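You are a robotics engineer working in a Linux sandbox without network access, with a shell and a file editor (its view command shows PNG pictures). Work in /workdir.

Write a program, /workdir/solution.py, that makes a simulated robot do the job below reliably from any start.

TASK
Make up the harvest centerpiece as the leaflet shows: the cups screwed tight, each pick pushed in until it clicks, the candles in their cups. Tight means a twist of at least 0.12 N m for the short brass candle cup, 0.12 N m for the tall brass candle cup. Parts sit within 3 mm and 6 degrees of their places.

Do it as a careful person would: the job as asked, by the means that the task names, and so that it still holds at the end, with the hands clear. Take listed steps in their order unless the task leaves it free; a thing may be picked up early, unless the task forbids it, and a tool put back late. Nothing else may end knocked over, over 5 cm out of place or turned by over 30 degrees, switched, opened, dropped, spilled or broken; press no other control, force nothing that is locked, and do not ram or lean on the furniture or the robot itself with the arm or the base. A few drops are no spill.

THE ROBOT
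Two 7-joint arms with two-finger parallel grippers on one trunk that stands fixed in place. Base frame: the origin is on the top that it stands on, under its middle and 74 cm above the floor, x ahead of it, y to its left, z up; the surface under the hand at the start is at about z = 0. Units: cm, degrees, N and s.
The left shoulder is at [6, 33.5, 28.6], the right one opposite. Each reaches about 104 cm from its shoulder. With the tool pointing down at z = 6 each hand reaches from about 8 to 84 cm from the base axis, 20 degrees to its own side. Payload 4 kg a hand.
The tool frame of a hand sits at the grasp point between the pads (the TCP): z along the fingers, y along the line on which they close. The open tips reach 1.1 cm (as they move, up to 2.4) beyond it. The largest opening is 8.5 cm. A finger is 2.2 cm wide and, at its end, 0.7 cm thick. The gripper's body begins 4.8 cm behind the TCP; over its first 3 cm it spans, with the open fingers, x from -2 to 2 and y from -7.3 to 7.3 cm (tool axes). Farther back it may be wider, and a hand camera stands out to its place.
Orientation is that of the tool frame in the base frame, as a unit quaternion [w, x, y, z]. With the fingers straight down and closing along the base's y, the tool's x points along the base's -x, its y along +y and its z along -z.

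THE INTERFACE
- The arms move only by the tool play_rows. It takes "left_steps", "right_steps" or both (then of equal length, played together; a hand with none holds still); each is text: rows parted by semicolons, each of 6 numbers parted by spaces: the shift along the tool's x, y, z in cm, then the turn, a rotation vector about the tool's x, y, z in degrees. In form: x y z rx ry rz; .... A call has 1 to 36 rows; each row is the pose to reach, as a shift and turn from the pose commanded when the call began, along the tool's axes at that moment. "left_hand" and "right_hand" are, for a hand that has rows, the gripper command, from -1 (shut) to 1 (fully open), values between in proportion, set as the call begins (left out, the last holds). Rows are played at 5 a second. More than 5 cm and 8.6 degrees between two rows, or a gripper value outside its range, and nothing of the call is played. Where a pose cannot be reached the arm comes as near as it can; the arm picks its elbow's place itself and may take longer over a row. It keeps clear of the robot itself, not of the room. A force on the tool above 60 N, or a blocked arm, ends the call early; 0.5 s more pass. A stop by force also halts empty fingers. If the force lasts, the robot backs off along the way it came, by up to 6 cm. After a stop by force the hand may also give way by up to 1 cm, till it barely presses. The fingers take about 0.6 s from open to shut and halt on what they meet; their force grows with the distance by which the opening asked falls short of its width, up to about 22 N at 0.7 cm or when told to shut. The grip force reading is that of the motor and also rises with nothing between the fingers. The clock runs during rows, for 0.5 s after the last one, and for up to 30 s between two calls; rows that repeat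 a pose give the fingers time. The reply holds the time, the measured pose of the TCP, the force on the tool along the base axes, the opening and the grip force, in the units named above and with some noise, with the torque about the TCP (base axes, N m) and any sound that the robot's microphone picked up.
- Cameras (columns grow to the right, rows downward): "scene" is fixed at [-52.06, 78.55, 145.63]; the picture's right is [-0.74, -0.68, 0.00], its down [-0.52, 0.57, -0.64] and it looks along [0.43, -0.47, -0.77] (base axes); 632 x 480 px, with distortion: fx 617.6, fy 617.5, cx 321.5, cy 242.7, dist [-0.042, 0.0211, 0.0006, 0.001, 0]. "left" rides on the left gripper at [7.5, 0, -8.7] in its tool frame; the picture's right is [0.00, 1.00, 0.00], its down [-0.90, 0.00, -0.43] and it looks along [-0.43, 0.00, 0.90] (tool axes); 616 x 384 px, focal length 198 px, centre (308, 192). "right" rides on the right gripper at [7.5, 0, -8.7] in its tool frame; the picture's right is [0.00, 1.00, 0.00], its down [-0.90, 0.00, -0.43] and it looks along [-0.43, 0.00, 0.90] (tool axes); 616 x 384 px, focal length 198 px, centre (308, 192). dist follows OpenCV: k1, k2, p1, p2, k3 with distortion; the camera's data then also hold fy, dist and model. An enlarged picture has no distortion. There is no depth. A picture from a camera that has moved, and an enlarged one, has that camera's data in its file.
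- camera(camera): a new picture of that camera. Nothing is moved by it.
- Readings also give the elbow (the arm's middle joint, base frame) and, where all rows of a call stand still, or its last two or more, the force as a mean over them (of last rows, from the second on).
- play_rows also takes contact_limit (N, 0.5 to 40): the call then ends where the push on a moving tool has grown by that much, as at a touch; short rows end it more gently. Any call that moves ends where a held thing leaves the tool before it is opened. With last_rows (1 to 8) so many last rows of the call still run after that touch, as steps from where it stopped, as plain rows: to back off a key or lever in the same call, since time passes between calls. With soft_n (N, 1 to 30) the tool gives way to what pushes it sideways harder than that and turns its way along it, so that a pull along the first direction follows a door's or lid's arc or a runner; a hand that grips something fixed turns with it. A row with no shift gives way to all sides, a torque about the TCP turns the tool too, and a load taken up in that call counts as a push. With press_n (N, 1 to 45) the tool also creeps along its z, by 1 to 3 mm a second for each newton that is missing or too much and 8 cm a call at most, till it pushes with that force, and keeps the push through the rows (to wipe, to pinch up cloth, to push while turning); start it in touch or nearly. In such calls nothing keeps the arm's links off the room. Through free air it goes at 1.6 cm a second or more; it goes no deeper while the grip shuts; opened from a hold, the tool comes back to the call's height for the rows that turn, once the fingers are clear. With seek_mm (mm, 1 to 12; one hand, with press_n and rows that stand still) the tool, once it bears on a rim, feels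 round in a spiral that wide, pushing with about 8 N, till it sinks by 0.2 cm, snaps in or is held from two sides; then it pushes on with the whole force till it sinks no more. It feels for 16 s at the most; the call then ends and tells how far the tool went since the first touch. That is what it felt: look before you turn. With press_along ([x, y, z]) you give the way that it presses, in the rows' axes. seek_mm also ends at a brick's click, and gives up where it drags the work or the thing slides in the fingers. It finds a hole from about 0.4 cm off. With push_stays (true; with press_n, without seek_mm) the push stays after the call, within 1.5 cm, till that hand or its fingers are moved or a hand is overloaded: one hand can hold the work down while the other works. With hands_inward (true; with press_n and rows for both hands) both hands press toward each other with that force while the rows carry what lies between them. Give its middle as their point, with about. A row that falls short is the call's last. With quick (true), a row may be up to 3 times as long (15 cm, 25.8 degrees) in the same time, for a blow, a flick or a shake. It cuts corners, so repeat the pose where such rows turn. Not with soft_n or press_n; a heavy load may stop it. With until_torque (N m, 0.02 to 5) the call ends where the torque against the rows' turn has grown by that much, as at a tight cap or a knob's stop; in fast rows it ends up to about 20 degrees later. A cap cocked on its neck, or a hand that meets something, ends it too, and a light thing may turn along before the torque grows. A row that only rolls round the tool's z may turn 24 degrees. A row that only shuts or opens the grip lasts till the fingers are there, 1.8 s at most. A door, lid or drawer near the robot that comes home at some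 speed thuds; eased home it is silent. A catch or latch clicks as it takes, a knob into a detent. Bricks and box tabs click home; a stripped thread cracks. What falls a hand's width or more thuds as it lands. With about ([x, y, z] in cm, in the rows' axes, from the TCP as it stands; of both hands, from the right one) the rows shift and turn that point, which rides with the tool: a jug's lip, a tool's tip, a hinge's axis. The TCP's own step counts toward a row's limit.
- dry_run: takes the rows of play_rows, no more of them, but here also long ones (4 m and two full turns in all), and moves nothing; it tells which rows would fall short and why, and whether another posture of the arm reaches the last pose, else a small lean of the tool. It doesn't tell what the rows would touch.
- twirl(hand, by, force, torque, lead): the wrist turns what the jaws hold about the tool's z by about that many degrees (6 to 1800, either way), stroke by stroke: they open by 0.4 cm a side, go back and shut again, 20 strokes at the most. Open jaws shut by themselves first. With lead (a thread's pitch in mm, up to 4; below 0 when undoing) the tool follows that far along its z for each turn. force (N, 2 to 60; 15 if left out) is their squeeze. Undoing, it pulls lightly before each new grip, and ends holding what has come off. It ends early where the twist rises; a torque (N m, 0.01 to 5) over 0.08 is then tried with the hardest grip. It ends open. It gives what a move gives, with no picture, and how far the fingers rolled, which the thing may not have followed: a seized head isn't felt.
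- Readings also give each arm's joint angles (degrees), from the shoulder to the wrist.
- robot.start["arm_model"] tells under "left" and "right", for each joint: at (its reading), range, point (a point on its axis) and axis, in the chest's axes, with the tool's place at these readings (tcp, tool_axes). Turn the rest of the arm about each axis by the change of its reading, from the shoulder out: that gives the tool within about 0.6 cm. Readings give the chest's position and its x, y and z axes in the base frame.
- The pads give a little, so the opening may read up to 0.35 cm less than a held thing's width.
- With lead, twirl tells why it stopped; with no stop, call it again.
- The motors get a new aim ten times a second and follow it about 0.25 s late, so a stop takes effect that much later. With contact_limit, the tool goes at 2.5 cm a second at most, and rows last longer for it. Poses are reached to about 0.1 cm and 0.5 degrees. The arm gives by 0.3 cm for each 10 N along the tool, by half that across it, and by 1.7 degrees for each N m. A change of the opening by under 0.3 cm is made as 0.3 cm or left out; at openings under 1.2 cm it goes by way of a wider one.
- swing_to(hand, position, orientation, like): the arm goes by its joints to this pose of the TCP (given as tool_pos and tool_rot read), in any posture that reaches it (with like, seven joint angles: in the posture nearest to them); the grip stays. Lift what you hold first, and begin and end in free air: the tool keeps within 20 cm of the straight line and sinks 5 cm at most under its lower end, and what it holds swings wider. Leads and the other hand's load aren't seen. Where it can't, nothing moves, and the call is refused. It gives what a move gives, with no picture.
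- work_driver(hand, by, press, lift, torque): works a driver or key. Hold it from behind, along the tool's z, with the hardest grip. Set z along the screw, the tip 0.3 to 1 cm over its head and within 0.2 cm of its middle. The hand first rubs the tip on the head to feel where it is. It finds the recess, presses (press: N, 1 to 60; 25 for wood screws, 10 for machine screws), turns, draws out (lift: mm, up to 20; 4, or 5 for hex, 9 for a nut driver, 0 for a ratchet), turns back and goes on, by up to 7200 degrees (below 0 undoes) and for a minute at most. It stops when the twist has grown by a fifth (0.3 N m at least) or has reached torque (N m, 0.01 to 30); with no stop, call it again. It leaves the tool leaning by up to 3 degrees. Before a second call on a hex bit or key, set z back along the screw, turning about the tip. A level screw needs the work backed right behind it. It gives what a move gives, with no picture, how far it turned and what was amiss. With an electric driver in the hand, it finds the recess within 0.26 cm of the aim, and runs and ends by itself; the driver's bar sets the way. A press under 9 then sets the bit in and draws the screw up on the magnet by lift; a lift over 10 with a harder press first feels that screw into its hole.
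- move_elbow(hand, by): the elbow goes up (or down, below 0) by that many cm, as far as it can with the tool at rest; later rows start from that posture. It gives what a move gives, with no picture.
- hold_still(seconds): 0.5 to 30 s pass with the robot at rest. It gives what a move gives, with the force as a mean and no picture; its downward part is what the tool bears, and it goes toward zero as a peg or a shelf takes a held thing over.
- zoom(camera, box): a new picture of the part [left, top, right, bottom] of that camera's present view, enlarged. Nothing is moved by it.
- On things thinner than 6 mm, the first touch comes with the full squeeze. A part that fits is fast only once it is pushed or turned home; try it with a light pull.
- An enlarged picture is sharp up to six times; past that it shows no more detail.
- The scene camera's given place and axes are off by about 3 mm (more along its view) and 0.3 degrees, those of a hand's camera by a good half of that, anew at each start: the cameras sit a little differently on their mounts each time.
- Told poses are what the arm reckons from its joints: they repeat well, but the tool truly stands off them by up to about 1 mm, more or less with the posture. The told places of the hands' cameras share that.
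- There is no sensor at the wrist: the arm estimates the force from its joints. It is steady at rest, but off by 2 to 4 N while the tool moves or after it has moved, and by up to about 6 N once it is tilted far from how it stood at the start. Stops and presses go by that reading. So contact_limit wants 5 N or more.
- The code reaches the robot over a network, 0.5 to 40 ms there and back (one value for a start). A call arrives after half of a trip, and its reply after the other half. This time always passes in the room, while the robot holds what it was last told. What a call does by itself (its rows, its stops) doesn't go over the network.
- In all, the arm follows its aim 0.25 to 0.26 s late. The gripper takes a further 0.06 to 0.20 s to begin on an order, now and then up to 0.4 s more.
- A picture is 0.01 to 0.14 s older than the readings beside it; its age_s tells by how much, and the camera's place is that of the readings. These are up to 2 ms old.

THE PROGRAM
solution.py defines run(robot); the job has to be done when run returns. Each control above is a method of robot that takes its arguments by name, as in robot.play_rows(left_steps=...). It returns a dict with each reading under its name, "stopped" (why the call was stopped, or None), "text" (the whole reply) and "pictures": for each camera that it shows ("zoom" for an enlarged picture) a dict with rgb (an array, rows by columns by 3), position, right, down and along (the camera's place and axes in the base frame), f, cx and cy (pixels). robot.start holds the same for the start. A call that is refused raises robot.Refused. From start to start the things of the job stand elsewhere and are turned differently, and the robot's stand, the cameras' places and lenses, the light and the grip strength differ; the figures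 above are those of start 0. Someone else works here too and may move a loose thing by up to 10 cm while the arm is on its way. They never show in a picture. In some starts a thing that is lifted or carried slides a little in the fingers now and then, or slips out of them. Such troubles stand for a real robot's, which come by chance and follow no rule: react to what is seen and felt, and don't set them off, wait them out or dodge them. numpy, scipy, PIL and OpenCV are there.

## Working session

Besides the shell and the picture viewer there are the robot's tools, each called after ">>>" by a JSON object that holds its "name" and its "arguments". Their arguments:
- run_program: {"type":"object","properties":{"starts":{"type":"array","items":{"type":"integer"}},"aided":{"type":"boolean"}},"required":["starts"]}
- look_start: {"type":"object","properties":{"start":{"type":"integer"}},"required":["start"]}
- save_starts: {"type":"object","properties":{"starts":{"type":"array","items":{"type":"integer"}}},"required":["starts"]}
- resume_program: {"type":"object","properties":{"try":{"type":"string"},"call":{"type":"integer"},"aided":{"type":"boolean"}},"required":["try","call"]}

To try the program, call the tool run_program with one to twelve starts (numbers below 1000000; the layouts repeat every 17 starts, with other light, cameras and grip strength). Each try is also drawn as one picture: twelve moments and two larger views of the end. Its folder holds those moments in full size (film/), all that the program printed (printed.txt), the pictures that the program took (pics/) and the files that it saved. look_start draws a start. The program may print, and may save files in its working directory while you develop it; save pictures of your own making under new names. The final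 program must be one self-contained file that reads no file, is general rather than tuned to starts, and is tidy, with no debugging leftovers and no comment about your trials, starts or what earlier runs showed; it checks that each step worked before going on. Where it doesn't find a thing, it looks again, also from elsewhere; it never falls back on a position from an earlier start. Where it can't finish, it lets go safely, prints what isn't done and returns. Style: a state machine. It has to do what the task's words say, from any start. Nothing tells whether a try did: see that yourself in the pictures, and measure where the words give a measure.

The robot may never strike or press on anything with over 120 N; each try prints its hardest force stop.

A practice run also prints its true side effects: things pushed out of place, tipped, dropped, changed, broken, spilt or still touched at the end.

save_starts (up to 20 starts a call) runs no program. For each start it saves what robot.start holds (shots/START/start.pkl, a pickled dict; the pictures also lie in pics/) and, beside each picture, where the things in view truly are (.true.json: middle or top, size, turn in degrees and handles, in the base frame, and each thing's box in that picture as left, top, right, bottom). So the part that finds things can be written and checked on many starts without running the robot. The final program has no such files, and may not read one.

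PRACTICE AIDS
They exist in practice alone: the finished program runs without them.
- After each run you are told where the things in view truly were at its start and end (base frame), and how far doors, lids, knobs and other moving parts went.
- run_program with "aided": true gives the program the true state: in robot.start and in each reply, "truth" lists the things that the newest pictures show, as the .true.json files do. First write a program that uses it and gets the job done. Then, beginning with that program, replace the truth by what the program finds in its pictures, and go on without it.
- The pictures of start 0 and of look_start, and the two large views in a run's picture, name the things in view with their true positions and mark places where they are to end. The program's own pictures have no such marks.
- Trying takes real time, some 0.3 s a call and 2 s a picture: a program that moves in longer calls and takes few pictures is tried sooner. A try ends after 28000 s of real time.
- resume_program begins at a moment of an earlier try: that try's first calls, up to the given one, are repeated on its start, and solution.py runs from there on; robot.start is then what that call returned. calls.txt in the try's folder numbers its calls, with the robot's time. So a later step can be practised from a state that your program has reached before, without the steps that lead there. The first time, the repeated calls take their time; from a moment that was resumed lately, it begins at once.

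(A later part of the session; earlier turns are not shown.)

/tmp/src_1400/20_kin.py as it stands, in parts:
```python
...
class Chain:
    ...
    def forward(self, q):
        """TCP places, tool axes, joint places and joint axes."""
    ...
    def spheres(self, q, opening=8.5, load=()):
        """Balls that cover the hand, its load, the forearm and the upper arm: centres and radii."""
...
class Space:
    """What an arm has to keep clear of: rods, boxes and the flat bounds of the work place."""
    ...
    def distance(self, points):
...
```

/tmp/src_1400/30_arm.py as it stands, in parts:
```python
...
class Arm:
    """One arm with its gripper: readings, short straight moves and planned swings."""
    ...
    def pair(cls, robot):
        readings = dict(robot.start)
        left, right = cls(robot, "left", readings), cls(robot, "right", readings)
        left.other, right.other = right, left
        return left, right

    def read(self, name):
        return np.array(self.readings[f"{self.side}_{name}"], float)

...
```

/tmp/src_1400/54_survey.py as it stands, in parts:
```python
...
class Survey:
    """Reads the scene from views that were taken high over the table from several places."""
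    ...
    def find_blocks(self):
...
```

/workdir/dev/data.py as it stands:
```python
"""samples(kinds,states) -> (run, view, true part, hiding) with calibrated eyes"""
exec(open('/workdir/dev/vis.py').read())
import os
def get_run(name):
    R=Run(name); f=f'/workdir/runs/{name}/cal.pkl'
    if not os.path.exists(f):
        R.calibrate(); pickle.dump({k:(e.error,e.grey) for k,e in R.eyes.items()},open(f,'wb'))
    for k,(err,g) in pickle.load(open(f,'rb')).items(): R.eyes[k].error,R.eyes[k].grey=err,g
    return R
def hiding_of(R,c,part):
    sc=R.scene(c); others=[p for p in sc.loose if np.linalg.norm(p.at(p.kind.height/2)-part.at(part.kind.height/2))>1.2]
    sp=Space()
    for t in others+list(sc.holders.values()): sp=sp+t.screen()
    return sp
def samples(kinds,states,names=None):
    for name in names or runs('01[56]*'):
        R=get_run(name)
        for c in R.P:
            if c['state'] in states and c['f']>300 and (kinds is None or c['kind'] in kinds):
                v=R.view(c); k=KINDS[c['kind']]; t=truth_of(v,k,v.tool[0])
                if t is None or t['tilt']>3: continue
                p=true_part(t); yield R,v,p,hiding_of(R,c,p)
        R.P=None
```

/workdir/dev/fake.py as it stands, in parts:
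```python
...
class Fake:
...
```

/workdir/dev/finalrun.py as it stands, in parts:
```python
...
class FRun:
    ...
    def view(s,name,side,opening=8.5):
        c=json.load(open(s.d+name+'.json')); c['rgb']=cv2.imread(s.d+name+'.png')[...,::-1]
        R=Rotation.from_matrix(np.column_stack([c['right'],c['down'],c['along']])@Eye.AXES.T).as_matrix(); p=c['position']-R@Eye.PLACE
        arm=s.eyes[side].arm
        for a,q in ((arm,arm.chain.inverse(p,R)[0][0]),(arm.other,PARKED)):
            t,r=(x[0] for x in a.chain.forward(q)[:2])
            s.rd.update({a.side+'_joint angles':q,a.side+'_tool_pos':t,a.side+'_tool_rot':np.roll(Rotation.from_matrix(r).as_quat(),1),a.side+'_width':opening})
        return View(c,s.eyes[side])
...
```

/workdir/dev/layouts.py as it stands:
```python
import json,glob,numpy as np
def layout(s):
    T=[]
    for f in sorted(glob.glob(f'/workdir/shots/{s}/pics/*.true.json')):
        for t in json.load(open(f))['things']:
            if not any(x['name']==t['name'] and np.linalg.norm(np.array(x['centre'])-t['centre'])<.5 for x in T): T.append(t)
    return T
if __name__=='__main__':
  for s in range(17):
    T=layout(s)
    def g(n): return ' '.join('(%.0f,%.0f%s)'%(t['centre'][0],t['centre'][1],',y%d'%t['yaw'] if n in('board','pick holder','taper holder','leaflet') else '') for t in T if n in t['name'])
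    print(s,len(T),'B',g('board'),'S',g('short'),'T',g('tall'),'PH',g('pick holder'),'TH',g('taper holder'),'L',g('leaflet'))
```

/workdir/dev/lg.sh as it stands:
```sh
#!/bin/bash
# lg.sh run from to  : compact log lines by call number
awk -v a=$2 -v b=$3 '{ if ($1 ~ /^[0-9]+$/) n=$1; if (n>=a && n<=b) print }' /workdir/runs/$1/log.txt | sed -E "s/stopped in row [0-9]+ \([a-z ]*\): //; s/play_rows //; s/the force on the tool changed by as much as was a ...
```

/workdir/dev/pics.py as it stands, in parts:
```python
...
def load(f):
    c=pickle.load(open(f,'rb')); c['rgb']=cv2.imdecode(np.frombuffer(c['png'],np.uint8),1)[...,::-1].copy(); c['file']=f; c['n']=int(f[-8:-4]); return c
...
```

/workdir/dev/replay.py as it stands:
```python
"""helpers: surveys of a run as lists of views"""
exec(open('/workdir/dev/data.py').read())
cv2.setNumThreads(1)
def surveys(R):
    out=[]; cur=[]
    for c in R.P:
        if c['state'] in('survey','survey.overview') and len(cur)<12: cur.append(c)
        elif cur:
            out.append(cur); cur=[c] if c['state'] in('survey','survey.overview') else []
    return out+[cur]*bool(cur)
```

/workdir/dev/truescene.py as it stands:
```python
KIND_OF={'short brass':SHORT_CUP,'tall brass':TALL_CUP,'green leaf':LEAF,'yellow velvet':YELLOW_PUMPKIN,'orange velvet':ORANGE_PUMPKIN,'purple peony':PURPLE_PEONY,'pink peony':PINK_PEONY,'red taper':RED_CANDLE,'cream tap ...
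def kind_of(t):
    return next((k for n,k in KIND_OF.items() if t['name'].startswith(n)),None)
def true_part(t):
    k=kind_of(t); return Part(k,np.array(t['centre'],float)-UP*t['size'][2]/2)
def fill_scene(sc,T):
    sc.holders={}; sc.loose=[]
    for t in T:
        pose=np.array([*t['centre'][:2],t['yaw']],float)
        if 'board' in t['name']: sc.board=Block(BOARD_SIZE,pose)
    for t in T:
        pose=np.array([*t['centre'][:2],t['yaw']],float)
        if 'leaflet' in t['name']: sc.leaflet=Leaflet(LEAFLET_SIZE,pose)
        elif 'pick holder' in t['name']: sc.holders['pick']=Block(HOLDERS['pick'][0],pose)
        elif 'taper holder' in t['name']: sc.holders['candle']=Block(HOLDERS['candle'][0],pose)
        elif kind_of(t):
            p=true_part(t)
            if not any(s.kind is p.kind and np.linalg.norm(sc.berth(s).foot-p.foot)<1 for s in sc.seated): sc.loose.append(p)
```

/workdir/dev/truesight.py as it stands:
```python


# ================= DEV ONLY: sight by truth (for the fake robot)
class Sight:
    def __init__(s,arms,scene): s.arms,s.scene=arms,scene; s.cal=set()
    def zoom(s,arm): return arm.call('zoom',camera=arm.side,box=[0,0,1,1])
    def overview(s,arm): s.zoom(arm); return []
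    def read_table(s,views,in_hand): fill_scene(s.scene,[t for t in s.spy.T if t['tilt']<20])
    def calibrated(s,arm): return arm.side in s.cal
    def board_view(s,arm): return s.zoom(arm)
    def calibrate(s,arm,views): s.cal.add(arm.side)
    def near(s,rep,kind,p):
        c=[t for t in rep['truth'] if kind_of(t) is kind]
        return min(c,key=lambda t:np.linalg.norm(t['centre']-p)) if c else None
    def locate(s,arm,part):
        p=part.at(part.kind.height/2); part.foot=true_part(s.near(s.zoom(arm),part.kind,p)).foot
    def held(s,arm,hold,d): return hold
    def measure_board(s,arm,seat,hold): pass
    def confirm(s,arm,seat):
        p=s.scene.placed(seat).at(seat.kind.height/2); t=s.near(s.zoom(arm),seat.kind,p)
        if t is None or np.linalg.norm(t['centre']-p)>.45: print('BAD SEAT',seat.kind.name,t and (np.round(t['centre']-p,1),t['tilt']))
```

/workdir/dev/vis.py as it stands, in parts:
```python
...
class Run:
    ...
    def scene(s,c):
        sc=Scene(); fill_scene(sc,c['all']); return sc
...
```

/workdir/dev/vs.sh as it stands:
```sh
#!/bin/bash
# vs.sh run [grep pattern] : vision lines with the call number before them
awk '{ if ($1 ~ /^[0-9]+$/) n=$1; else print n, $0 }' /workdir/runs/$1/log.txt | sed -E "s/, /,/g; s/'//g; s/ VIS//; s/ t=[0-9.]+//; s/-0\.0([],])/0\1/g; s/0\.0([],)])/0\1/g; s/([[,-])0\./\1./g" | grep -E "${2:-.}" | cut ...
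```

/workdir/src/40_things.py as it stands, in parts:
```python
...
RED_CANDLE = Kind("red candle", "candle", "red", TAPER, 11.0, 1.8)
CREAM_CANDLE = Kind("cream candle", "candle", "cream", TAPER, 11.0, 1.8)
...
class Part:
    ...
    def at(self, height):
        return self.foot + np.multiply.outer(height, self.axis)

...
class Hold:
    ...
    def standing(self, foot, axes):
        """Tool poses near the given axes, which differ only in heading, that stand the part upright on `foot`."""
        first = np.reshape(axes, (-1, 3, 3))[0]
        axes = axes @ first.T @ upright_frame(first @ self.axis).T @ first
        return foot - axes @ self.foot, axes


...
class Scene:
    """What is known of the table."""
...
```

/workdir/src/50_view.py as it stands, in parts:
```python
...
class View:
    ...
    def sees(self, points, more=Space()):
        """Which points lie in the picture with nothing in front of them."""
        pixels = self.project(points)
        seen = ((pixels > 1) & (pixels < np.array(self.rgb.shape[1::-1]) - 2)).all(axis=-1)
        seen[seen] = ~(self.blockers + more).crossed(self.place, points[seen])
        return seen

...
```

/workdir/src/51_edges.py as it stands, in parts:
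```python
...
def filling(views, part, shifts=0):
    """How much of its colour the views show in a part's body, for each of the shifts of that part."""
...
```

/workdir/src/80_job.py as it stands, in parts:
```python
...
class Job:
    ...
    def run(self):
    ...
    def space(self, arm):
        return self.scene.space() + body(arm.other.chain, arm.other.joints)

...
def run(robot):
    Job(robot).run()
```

View /workdir/runs/023_start65/film.png

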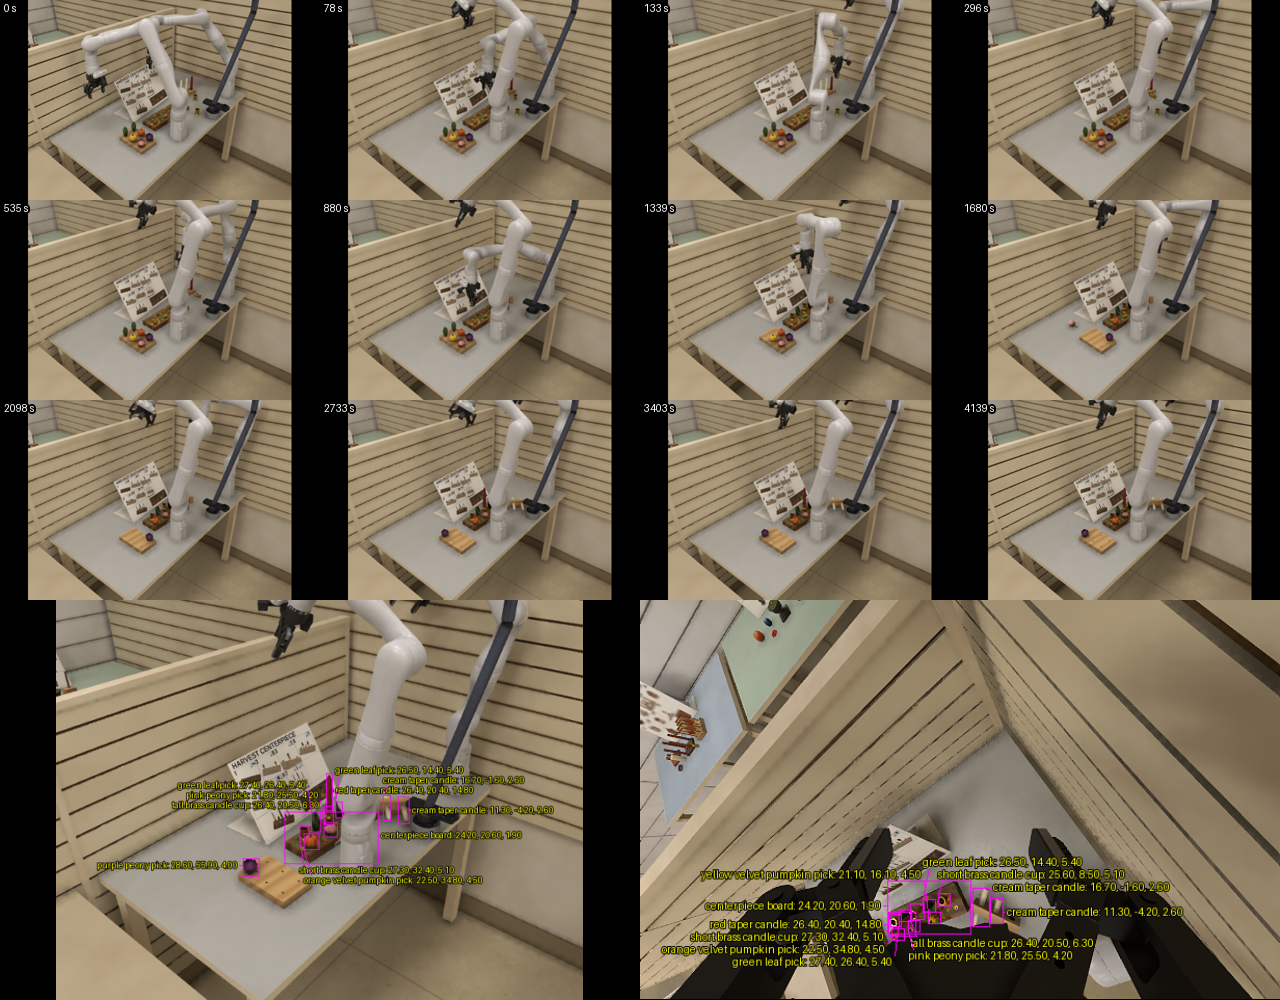

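```bash
cd /workdir; python3 - <<'E'
import glob,pickle
last=None
for f in sorted(glob.glob('runs/023_start65/p0[0-3]*.pkl')):
    c=pickle.load(open(f,'rb')); T=[(t['name'][:9],[round(x) for x in t['centre']],t['tilt']) for t in c['truth'] or [] if t['name'].startswith(('taper holder','red taper'))]
    if len(T)==2 and T!=last: print(f[-8:-4],c['state'],T); last=T
E
dev/lg.sh 023_start65 241 262 170 | cut -c1-170
```

```text
0016 survey.overview [('red taper', [30, -18, 7], 0), ('taper hol', [31, -13, 1], 0)]
0271 survey.overview [('red taper', [22, 1, 4], 83), ('taper hol', [28, -3, 3], 88)]
241 None survey.overview zoom right 
VIS read_table [-0.08,-0.06,0.04] 1 [(purple peony,[14.59,49.28,4.0]),(yellow pumpkin,[21.67,55.91,4.25]),(leaf pick,[28.25,48.82,5.2]),(pink peony,[14.8,56.37,4.0]),(lea
PLAN short cup left cost 9.2 z [-0.59 -0.31 -0.75] y [-0.46  0.89  0.  ] open 4.88 rest True shove None
242 687.8 approach left {left_hand: 0.14} p [35.04,32.89,66.1] w 4.92 F [-1.0,-2.7,0.6] q [0,-15,0,60,0,100,-43]  
243 689.7 approach.reach.park swing_to right  p [40.09,-22.56,49.39] w 8.52 F [-0.6,0.5,-2.5] q [20,-7,4,82,-1,85,-30]  
244 691.4 approach.reach.park swing_to right  p [35.08,-32.92,66.16] w 8.52 F [-1.0,2.5,0.5] q [0,-15,0,60,0,100,-35]  
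245 696.0 approach.reach swing_to left  p [48.94,7.63,49.19] w 4.92 F [-0.4,-1.5,-0.2] q [19,19,-2,53,-16,97,27]  
246 700.2 approach.reach swing_to left  p [39.42,-18.1,24.5] w 4.92 F [-2.0,0.4,2.5] q [39,53,-4,46,-30,93,98]  
247 701.8 approach.reach swing_to left  p [39.52,-21.11,13.92] w 4.92 F [-0.7,1.5,1.5] q [40,66,-3,41,-36,90,117]  
248 705.3 approach.reach left {contact_limit: 15} p [39.53,-21.09,7.06] w 4.92 F [-0.8,-0.8,2.0] q [40,70,-4,44,-35,84,120]  
249 None approach.locate.view_of zoom left 
VIS locate short cup ([-0.08,-0.07,-0.23],90,92.0)  [[0.51,0.71]] t=0.3
250 706.5 grasp left  p [39.55,-21.01,7.15] w 4.92 F [-1.3,0.9,1.6] q [40,68,-3,47,-34,81,120]  
251 709.2 grasp left {contact_limit: 12} p [39.52,-20.88,2.53] w 4.92 F [-0.7,-0.3,1.8] q [41,71,-1,48,-36,78,123]  
252 710.1 grasp left  p [39.53,-21.02,2.64] w 4.92 F [-0.8,-0.1,1.4] q [41,72,-2,48,-36,79,122]  
253 712.0 grasp left {left_hand: -1.0} p [39.52,-21.01,2.63] w 2.88 F [-0.9,0.2,1.2] q [41,72,-2,47,-36,79,123]  
254 713.7 lift left  p [39.51,-21.0,7.14] w 2.88 F [-1.8,-0.4,1.4] q [40,68,-2,47,-35,82,120]  HELD d=[0.18,0.05,-0.14] tilt 90/92
255 None lift.measure_hold.held.view_of zoom left HELD d=[0.18,0.05,-0.14] tilt 90/92
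VIS held short cup ([0.0,-0.05,-0.1],90,90.6) was ([0.06,-0.05,-0.22],90,91.9) dfoot [0.09,0.0,-0.02]  [] t=0.2
256 715.4 carry.reach left  p [39.56,-21.08,14.1] w 2.88 F [-1.0,-1.1,1.4] q [40,63,-3,44,-34,88,115]  HELD d=[0.06,-0.0,-0.13] tilt 90/91
257 717.3 carry.reach swing_to left  p [30.75,-23.48,11.7] w 2.88 F [-0.4,-1.4,-0.4] q [55,59,-5,50,-17,81,102]  HELD d=[0.05,0.01,-0.04] tilt 73/73
258 721.0 carry.reach swing_to left  p [21.71,-3.35,14.89] w 2.88 F [0.7,-1.4,-0.1] q [83,45,1,84,20,85,49]  HELD d=[-0.09,-0.03,-0.1] tilt 18/20
259 722.6 carry.reach swing_to left  p [23.03,-2.83,14.15] w 2.88 F [-0.4,-3.0,0.0] q [92,47,1,92,36,82,30]  HELD d=[-0.1,-0.06,-0.14] tilt 4/0
260 725.6 carry.reach left {contact_limit: 15} p [23.08,-2.78,9.58] w 2.83 F [-0.8,-3.1,-0.3] q [92,52,0,93,37,78,26] TOUCH HELD d=[-0.39,0.01,-0.38] tilt 1/0
TROUBLE TOUCH
261 727.5 recover left  p [23.0,-2.76,14.57] w 2.83 F [0.5,-5.2,-0.8] q [92,47,0,92,36,83,30]  HELD d=[-0.34,-0.07,-0.46] tilt 1/0
262 729.0 survey left  p [23.04,-2.78,21.59] w 2.83 F [0.4,-2.7,-1.5] q [91,40,-1,89,36,91,35]  HELD d=[-0.31,-0.03,-0.46] tilt 1/0
```

```bash
cd /workdir; dev/vs.sh 023_start65 "read_table" 900 | awk '$1==241' | grep -oE "\((red|cream|tall|short)[^)]*\)" | tr '\n' ' '; cat > /tmp/c65.py <<'E'
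import sys; sys.argv=sys.argv[:1]; __name__='x'
exec(open('/workdir/dev/fake.py').read())
rb=Fake(65%17); arms=Arm.pair(rb); L=arms[0]
C=[Part(CREAM_CANDLE,np.array([x,y,0.])) for x,y in((31.1,-12.7),(29.9,-18.2),(32.4,-7.3))]; sp=sum((c.space() for c in C),Space())
Q={245:[19,19,-2,53,-16,97,27],246:[39,53,-4,46,-30,93,98],247:[40,66,-3,41,-36,90,117],248:[40,70,-4,44,-35,84,120],253:[41,72,-2,47,-36,79,123],256:[40,63,-3,44,-34,88,115],257:[55,59,-5,50,-17,81,102],258:[83,45,1,84,20,85,49],259:[92,47,1,92,36,82,30]}
ks=list(Q); print()
for a,b in zip(ks,ks[1:]):
    q=np.linspace(Q[a],Q[b],30); c,r=L.chain.spheres(q,2.9 if b>253 else 4.9); g=sp.distance(c)-r; i,j=np.unravel_index(g.argmin(),g.shape); print(a,b,'min gap %.1f'%g.min(),'at',i,'ball',j,c[i,j].round(1),r[j],'tcp z min %.1f'%L.chain.forward(q)[0][:,2].min())
E
OMP_NUM_THREADS=1 python3 /tmp/c65.py
```

```text
(tall cup,[5.84,-7.72,3.3]) (cream candle,[31.12,-12.7,7.4]) (cream candle,[32.32,-7.28,7.4]) (short cup,[37.8,-22.0,1.25],[.88,.46,-.08]) 
245 246 min gap 9.5 at 29 ball 25 [ 37.2 -15.6  22.7] 0.7 tcp z min 23.8
246 247 min gap 5.3 at 26 ball 28 [ 36.9 -19.3  13.9] 0.7 tcp z min 13.6
247 248 min gap 4.9 at 29 ball 28 [ 36.4 -19.6   6.4] 0.7 tcp z min 7.2
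248 253 min gap 4.7 at 29 ball 28 [ 36.3 -19.4   1.8] 0.7 tcp z min 2.7
253 256 min gap 5.3 at 0 ball 28 [ 36.6 -20.3   1.6] 0.7 tcp z min 2.7
256 257 min gap 0.0 at 27 ball 33 [ 30.3 -20.4  14.8] 1.4 tcp z min 11.7
257 258 min gap -0.2 at 1 ball 33 [ 28.9 -20.   14.6] 1.4 tcp z min 10.4
258 259 min gap 5.9 at 29 ball 13 [25.9 -3.4 13.6] 0.7 tcp z min 14.2
```

```bash
cd /workdir
cat > dev/evalmiss.py <<'E'
"""evalmiss.py run... : from the logs, true standing parts in holders/table that a survey did not list"""
import sys,re,glob,pickle,numpy as np
for name in sys.argv[1:]:
    n=0; out=[]; cnt=0
    for l in open(f'/workdir/runs/{name}/log.txt',errors='ignore'):
        if l[0].isdigit(): n=int(l.split()[0])
        elif l.startswith('VIS read_table') and 'FAILED' not in l:
            cnt+=1; found=[(k,np.array(eval(p))) for k,p in re.findall(r"\('([a-z ]+)', (\[[^\]]*\])",l)]
            try: c=pickle.load(open(f'/workdir/runs/{name}/p{n:04d}.pkl','rb'))
            except OSError: continue
            for t in c['all']:
                if any(w in t['name'] for w in('holder','board','leaflet')) or t['tilt']>5: continue
                z=t['centre'][2]; home={'cream':7.4,'red t':7.4,'short':2.1,'tall ':3.3,'green':5.2,'orang':4.3,'yello':4.3,'pink ':4.0,'purpl':4.0}[t['name'][:5]]
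                if abs(z-home)<.09 and not any(np.linalg.norm(p-t['centre'])<1.5 for k,p in found): out.append(f"{n}:{t['name'][:5].strip()}")
    print(name,cnt,'surveys; missed',' '.join(out[:25]),len(out))
E
python3 dev/evalmiss.py 019_start2{7,8,9} 019_start32 020_start{35,36,37,39,40,41,47,48,50} 023_start6{1,2,3,4,5,6} | awk '{print}' | cut -c1-260
cat > /tmp/s65.py <<'E'
exec(open('/workdir/dev/replay.py').read())
name,n=sys.argv[1],int(sys.argv[2]); R=get_run(name); P=[s for s in surveys(R) if s[-1]['n']==n][0]; R.P=None
V=[R.view(c) for c in P]; true=R.scene(P[-1]); sc=Scene(); sc.leaflet=true.leaflet; sc.board=true.board; S=Survey(V,sc); S.find_blocks()
print({k:(h.pose.round(1).tolist(),true.holders[k].pose.tolist()) for k,h in sc.holders.items()})
for k in (RED_CANDLE,CREAM_CANDLE): print(k.name,[(round(float(s),2),p.foot.round(1).tolist()) for s,p in S.standing(k)])
p=[p for p in true.loose if p.kind is RED_CANDLE][0]; print([(round(float(filling([v],p)),2),int(v.sees(p.at(np.linspace(2,13,6))).sum())) for v in V])
E
OMP_NUM_THREADS=1 timeout 400 python3 /tmp/s65.py 023_start65 241
```

```text
019_start27 31 surveys; missed  0
019_start28 14 surveys; missed  0
019_start29 2 surveys; missed  0
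019_start32 5 surveys; missed  0
020_start35 2 surveys; missed  0
020_start36 2 surveys; missed  0
020_start37 2 surveys; missed  0
020_start39 2 surveys; missed  0
020_start40 2 surveys; missed  0
020_start41 2 surveys; missed  0
020_start47 2 surveys; missed  0
020_start48 4 surveys; missed  0
020_start50 10 surveys; missed  0
023_start61 21 surveys; missed 825:red t 872:red t 2
023_start62 19 surveys; missed 641:red t 1
023_start63 22 surveys; missed  0
023_start64 24 surveys; missed  0
023_start65 41 surveys; missed 241:red t 1
023_start66 6 surveys; missed  0
{'pick': ([21.5, 52.0, -90.7], [21.5, 52.5, -93.0]), 'candle': ([31.5, -12.5, -103.5], [31.1, -12.7, -103.0])}
red candle [(0.01, [32.8, -7.1, 0.0]), (0.03, [31.4, -12.5, 0.0]), (0.61, [29.5, -18.3, 0.0]), (0.04, [26.3, 20.7, 7.4])]
cream candle [(0.83, [32.3, -7.3, 0.0]), (0.83, [31.1, -12.7, 0.0]), (0.42, [30.4, -16.9, 0.0]), (0.06, [27.5, 32.5, 5.0]), (0.02, [25.6, 8.5, 5.0])]
[(0.0, 0), (0.0, 0), (0.28, 6), (0.0, 0), (0.25, 6), (0.0, 0), (0.0, 0), (0.0, 0), (0.0, 0), (0.0, 0), (0.86, 6), (0.95, 6)]
```

```bash
cd /workdir; ls; ls src dev; wc -l src/*.py; cmp solution.py /tmp/final_021.py && echo same
```

```text
dev
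pics
runs
shots
solution.py
src
start0
dev:
a.png
b.png
build.sh
data.py
e1.py
e2.py
e3.py
e4.py
e5.py
e6.py
e7.py
e8.py
evalfit.py
evalheld.py
evalheld2.py
evallying.py
evalmiss.py
evalslide.py
evalsurvey.py
expl.py
fake.py
finalrun.py
held.png
kin.py
layouts.py
leaf.py
lg.sh
lib0.py
locate.png
m0.png
m12.png
m6.png
margins.py
mc.py
mc2.py
meddle.py
mont.py
offline.py
pics.py
reach.py
refine.py
replay.py
slides.py
spy.py
sub.py
taps.py
truescene.py
truesight.py
truthworld.py
u.py
vis.py
vs.sh
x1.py

src:
10_head.py
20_kin.py
30_arm.py
40_things.py
50_view.py
51_edges.py
52_fixtures.py
54_survey.py
56_sight.py
60_plan.py
80_job.py
   58 src/10_head.py
  164 src/20_kin.py
  186 src/30_arm.py
  265 src/40_things.py
  155 src/50_view.py
  119 src/51_edges.py
  110 src/52_fixtures.py
   99 src/54_survey.py
  100 src/56_sight.py
  263 src/60_plan.py
  400 src/80_job.py
 1919 total
same
```

```bash
cd /workdir; cat src/10_head.py src/40_things.py
```

```text
"""Assemble the harvest centerpiece: screw on the cups, click in the picks, set in the candles.

Units are cm, degrees, N and s.  Places are in the robot's base frame unless a name says otherwise.
"""
from collections import Counter
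from contextlib import contextmanager, suppress
from dataclasses import dataclass, field
from enum import Enum, auto

import cv2
import numpy as np
from scipy import ndimage
from scipy.optimize import least_squares
from scipy.spatial.transform import Rotation

UP = np.array([0.0, 0.0, 1.0])
TOOL_DOWN = np.diag([-1.0, 1.0, -1.0])


def unit(v):
    v = np.asarray(v, float)
    return v / np.linalg.norm(v, axis=-1, keepdims=True)


def spin(axis, degrees):
    """Rotation matrices about a unit axis, for one angle or an array of angles."""
    a = np.radians(np.asarray(degrees, float))[..., None, None]
    k = np.array([[0, -axis[2], axis[1]], [axis[2], 0, -axis[0]], [-axis[1], axis[0], 0]])
    return np.eye(3) + np.sin(a) * k + (1 - np.cos(a)) * (k @ k)


def attitude(heading, lean=0.0):
    """Tool axes with the camera facing along `heading` and the fingers leaning that way by `lean`."""
    return spin(UP, heading) @ spin([0, -1, 0], lean) @ TOOL_DOWN


def angle_between(a, b):
    return float(np.degrees(np.arccos(np.clip(unit(a) @ unit(b), -1, 1))))


def upright_frame(axis):
    """The smallest rotation that takes UP to the axis."""
    hinge = np.cross(UP, axis)
    return spin(unit(hinge) if np.linalg.norm(hinge) > 1e-9 else [1, 0, 0], angle_between(UP, axis))


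def plane(xs, ys, z=0.0):
    """A level grid of points, indexed by x and then y."""
    x, y = np.meshgrid(xs, ys, indexing="ij")
    return np.stack([x, y, np.full_like(x, z, dtype=float)], axis=-1)


class Trouble(Exception):
    """A step did not work; the state machine decides what to do about it."""


class Refusal(Trouble):
    """The robot refused a call and did not move."""


# ---------------------------------------------------------------- the things of the job

@dataclass(frozen=True)
class Kind:
    """A kind of part.  All are round about an axis that runs from the foot to the top."""
    name: str
    family: str
    colour: str
    outline: tuple      # (height above the foot, radius)
    grip: float         # height above the foot at which the fingers take it
    width: float        # opening that the fingers read there

    @property
    def height(self):
        return self.outline[-1][0]

    @property
    def radius(self):
        return max(r for _, r in self.outline)

    @property
    def profile(self):
        """Heights and radii along the outline, from the axis back to the axis, in short steps."""
        corners = np.array([(0, 0), *self.outline, (self.height, 0)], float)
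        steps = [np.linspace(a, b, int(np.linalg.norm(b - a) / 0.3) + 1, endpoint=False)
                 for a, b in zip(corners, corners[1:])]
        return np.vstack(steps + [corners[-1]]).T

    @property
    def body(self):
        """The heights between which it has its colour."""
        return self.zones[-1][0], self.height - (0.9 if self.outline is PUMPKIN else 0)

    @property
    def rings(self):
        """Circles that show as edges although they are not on the outline."""
        rings = {"cup": ((self.height, 1.5), (self.height - 0.2, 1.1)), "eyelet": ((self.height, 0.35),)}
        return rings.get(self.family, ())

    @property
    def zones(self):
        """From which height to which the outline has which colour, and how far it strays from the true one."""
        if self.family == "pick":
            return (0, 2.8, "green", 0), (3.6, 99, self.colour, 0.12)
        return ((0, 99, self.colour, 0),)

    def radius_at(self, height):
        return np.interp(height, *np.transpose(self.outline))


STEM = ((0, 0.05), (0.36, 0.28), (2.4, 0.28))
PUMPKIN = STEM + ((3.1, 0.6), (3.7, 1.55), (4.15, 2.0), (5.1, 2.2), (5.9, 2.12), (6.67, 1.42), (6.8, 0.35), (7.7, 0.2))
PEONY = STEM + ((3.1, 0.6), (4.0, 1.2), (4.4, 1.8), (5.4, 2.22), (6.25, 1.92), (6.8, 1.2), (7.2, 0.6))
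TAPER = ((0, 0.92), (0.2, 1.0), (2.5, 1.05), (13.6, 0.88), (14.8, 0.32))
SHORT_CUP = Kind("short cup", "cup", "gold",
                 ((0, 1.5), (0.25, 1.5), (0.65, 0.82), (1.4, 0.72), (1.8, 1.37), (3.9, 1.41), (4.2, 1.5)), 3.5, 2.88)
TALL_CUP = Kind("tall cup", "cup", "gold",
                ((0, 1.5), (0.25, 1.5), (0.65, 0.82), (2.1, 0.66), (2.8, 1.1), (3.5, 0.7), (4.2, 1.37), (6.3, 1.41),
                 (6.6, 1.5)), 5.9, 2.88)
LEAF = Kind("leaf pick", "pick", "green",
            STEM + ((2.45, 0.7), (3.3, 0.85), (4.4, 1.2), (6.2, 1.55), (8, 1.25), (9.6, 0.3)), 5.9, 3.45)
YELLOW_PUMPKIN = Kind("yellow pumpkin", "pick", "gold", PUMPKIN, 5.8, 4.11)
ORANGE_PUMPKIN = Kind("orange pumpkin", "pick", "orange", PUMPKIN, 5.8, 4.11)
PURPLE_PEONY = Kind("purple peony", "pick", "purple", PEONY, 5.9, 4.2)
PINK_PEONY = Kind("pink peony", "pick", "red", PEONY, 5.9, 4.2)
RED_CANDLE = Kind("red candle", "candle", "red", TAPER, 11.0, 1.8)
CREAM_CANDLE = Kind("cream candle", "candle", "cream", TAPER, 11.0, 1.8)
EYELET = Kind("eyelet", "eyelet", "gold", ((0, 0.78), (0.03, 0.78)), 0, 0)


@dataclass(frozen=True)
class Seat:
    """A place on the board: u runs along it to the right, v across it to the back."""
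    stage: int          # number of the leaflet's picture
    kind: Kind
    u: float
    v: float
    mouth: float        # height of the stud's top, the eyelet or the cup's rim
    floor: float        # height of the part's foot when it is home


BOARD_TOP = 3.0
PITCH, THREAD_ANGLE = 1.25, 1080        # mm a turn, and degrees from the first touch till a cup is down
PLAY = {"cup": 0.38, "pick": 0.7, "candle": 0.0}
SEATS = (Seat(2, SHORT_CUP, -12, 2.2, 3.8, 3.0), Seat(2, SHORT_CUP, 12, 2.2, 3.8, 3.0),
         Seat(3, TALL_CUP, 0, 2.2, 3.8, 3.0),
         Seat(4, LEAF, -6, 2.7, 3.1, 0.6), Seat(4, LEAF, 6, 2.7, 3.1, 0.6),
         Seat(5, YELLOW_PUMPKIN, 4.7, -2.8, 3.1, 0.6), Seat(5, ORANGE_PUMPKIN, -14, -2.8, 3.1, 0.6),
         Seat(6, PINK_PEONY, -4.7, -2.8, 3.1, 0.6), Seat(6, PURPLE_PEONY, 14, -2.8, 3.1, 0.6),
         Seat(7, CREAM_CANDLE, -12, 2.2, 7.2, 5.0), Seat(7, RED_CANDLE, 0, 2.2, 9.6, 7.4),
         Seat(7, CREAM_CANDLE, 12, 2.2, 7.2, 5.0))


@dataclass(eq=False)
class Part:
    kind: Kind
    foot: np.ndarray
    axis: np.ndarray = field(default_factory=UP.copy)

    def at(self, height):
        return self.foot + np.multiply.outer(height, self.axis)

    @property
    def middle(self):
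        return self.at(np.mean(self.kind.body))

    @property
    def upright(self):
        return self.axis[2] > 0.9

    def balls(self):
        heights = np.arange(0.6, self.kind.height, 0.9)
        radii = np.minimum(self.kind.radius_at(heights), np.minimum(heights, self.kind.height - heights) + 0.6)
        return np.column_stack([self.at(heights), radii])

    def space(self):
        r = self.kind.radius
        return Space(rods=[(self.at(r), self.at(self.kind.height - (0.5 if self.kind.family == "cup" else 1) * r), r)])

    def screen(self):
        """What it hides, drawn closer than its space."""
        return Space(rods=[(ball[:3], ball[:3], ball[3] + 0.15) for ball in self.balls()])


@dataclass
class Hold:
    """Where a part lies in the tool frame."""
    kind: Kind
    foot: np.ndarray
    axis: np.ndarray

    @classmethod
    def of(cls, part, place, axes):
        return cls(part.kind, axes.T @ (part.foot - place), axes.T @ part.axis)

    @property
    def lean(self):
        return np.degrees(np.arctan2(-self.axis[0], -self.axis[2]))

    def part(self, place, axes):
        return Part(self.kind, place + axes @ self.foot, axes @ self.axis)

    def centred(self):
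        """The hold once the fingers have closed: midway between them and along their pads."""
        grip = self.foot + self.kind.grip * self.axis
        axis = unit(self.axis * [1, 0, 1])
        return Hold(self.kind, grip * [1, 0, 1] - self.kind.grip * axis, axis)

    def standing(self, foot, axes):
        """Tool poses near the given axes, which differ only in heading, that stand the part upright on `foot`."""
        first = np.reshape(axes, (-1, 3, 3))[0]
        axes = axes @ first.T @ upright_frame(first @ self.axis).T @ first
        return foot - axes @ self.foot, axes


@dataclass
class Berth:
    """Where a part's foot is to stand."""
    foot: np.ndarray
    mouth: float            # height of the rim that the foot passes on its way there
    play: float = 0.0       # how much higher it stops till it is turned or pushed home
    threaded: bool = False

    def holds(self, part):
        return part.upright and np.linalg.norm((part.foot - self.foot)[:2]) < 0.8


@dataclass(eq=False)
class Block:
    """A box that stands on the table: the board or a holder."""
    size: tuple
    pose: np.ndarray    # x, y and turn

    @property
    def axes(self):
        return spin(UP, self.pose[2])

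    def point(self, local):
        return np.asarray(local, float) @ self.axes.T + [*self.pose[:2], 0]

    def space(self):
        half = np.array(self.size) / 2
        return Space(boxes=[(self.point([0, 0, half[2]]), self.axes, half)])

    def screen(self):
        return self.space()


class Leaflet(Block):
    """The leaflet's stand: a tent whose front leans back."""

    def space(self):
        half = np.array(self.size) / 2
        slope = np.hypot(15.3, self.size[2]) / 2
        front = self.axes @ spin([1, 0, 0], 60)
        return Space(boxes=[(self.point([0, -2, half[2]]), front, np.array([half[0], slope, 0.7])),
                            (self.point([0, 7.5, half[2]]), self.axes, np.array([half[0], 2.2, half[2]]))])


BOARD_SIZE, LEAFLET_SIZE = (35, 11.6, BOARD_TOP), (45, 19.3, 26.5)
# For each family, its holder's size and where the feet stand in it.
HOLDERS = {"pick": ((12.4, 19.6, 2.8), [(u, v, 0.4) for u in (-3.4, 3.4) for v in (-6.8, 0, 6.8)]),
           "candle": ((17, 5.6, 2.6), [(u, 0, 0) for u in (-5.6, 0, 5.6)])}
FRONT_LIMIT, RIGHT_LIMIT = 65.0, -44.0


class Scene:
    """What is known of the table."""

    def __init__(self):
        self.board, self.holders, self.leaflet = None, {}, None
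        self.loose, self.seated, self.vacated, self.refuted = [], [], [], []

    def berth(self, seat):
        family = seat.kind.family
        return Berth(self.board.point([seat.u, seat.v, seat.floor]), seat.mouth, PLAY[family], family == "cup")

    def placed(self, seat):
        return Part(seat.kind, self.berth(seat).foot)

    def slots(self, family):
        holder = self.holders.get(family)
        return [Berth(foot, holder.size[2]) for foot in holder.point(HOLDERS[family][1])] if holder else []

    def free_slots(self, family):
        """The slots out of which a part was taken, at the places measured for those parts."""
        free = []
        for slot in self.slots(family):
            feet = [foot for foot in self.vacated if np.linalg.norm(foot - slot.foot) < 1.5]
            if feet and all(np.linalg.norm(part.foot - slot.foot) > 2 for part in self.loose):
                free.append(Berth(feet[-1], slot.mouth))
        return free

    def take(self, part):
        self.loose.remove(part)
        if part.upright:
            self.vacated.append(part.foot)

    def doubts(self, part):
        """How often such a part was sought in vain at this place."""
        return sum(other.kind is part.kind and np.linalg.norm(other.middle - part.middle) < 2.5
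                   for other in self.refuted)

    def has_room_for(self, part):
        return self.screens().distance(part.at(np.linspace(*part.kind.body, 7)[2:])).min() > 0.2

    def things(self, without=None):
        """Everything on the table, but for one loose part or the part in one seat."""
        things = [self.board, self.leaflet, *self.holders.values(), *self.loose]
        things += [self.placed(seat) for seat in self.seated if seat is not without]
        return [thing for thing in things if thing is not None and thing is not without]

    def screens(self, without=None):
        return sum((thing.screen() for thing in self.things(without)), Space())

    def space(self, without=None):
        """The things, inside bounds that keep the arms off the partitions round the table."""
        right = min([RIGHT_LIMIT] + [part.foot[1] - 15 for part in self.loose if part.upright])
        space = POST + Space(bounds=[(UP, 0), ((-1, 0, 0), -FRONT_LIMIT), ((0, 1, 0), right)])
        if self.board is None:
            unseen = Block((50, 200, LEAFLET_SIZE[2]), np.array([FRONT_LIMIT - 20, 0, 0]))
            return space + unseen.space() + Space(bounds=[(UP, CREAM_CANDLE.height)])
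        return sum((thing.space() for thing in self.things(without)), space)
```

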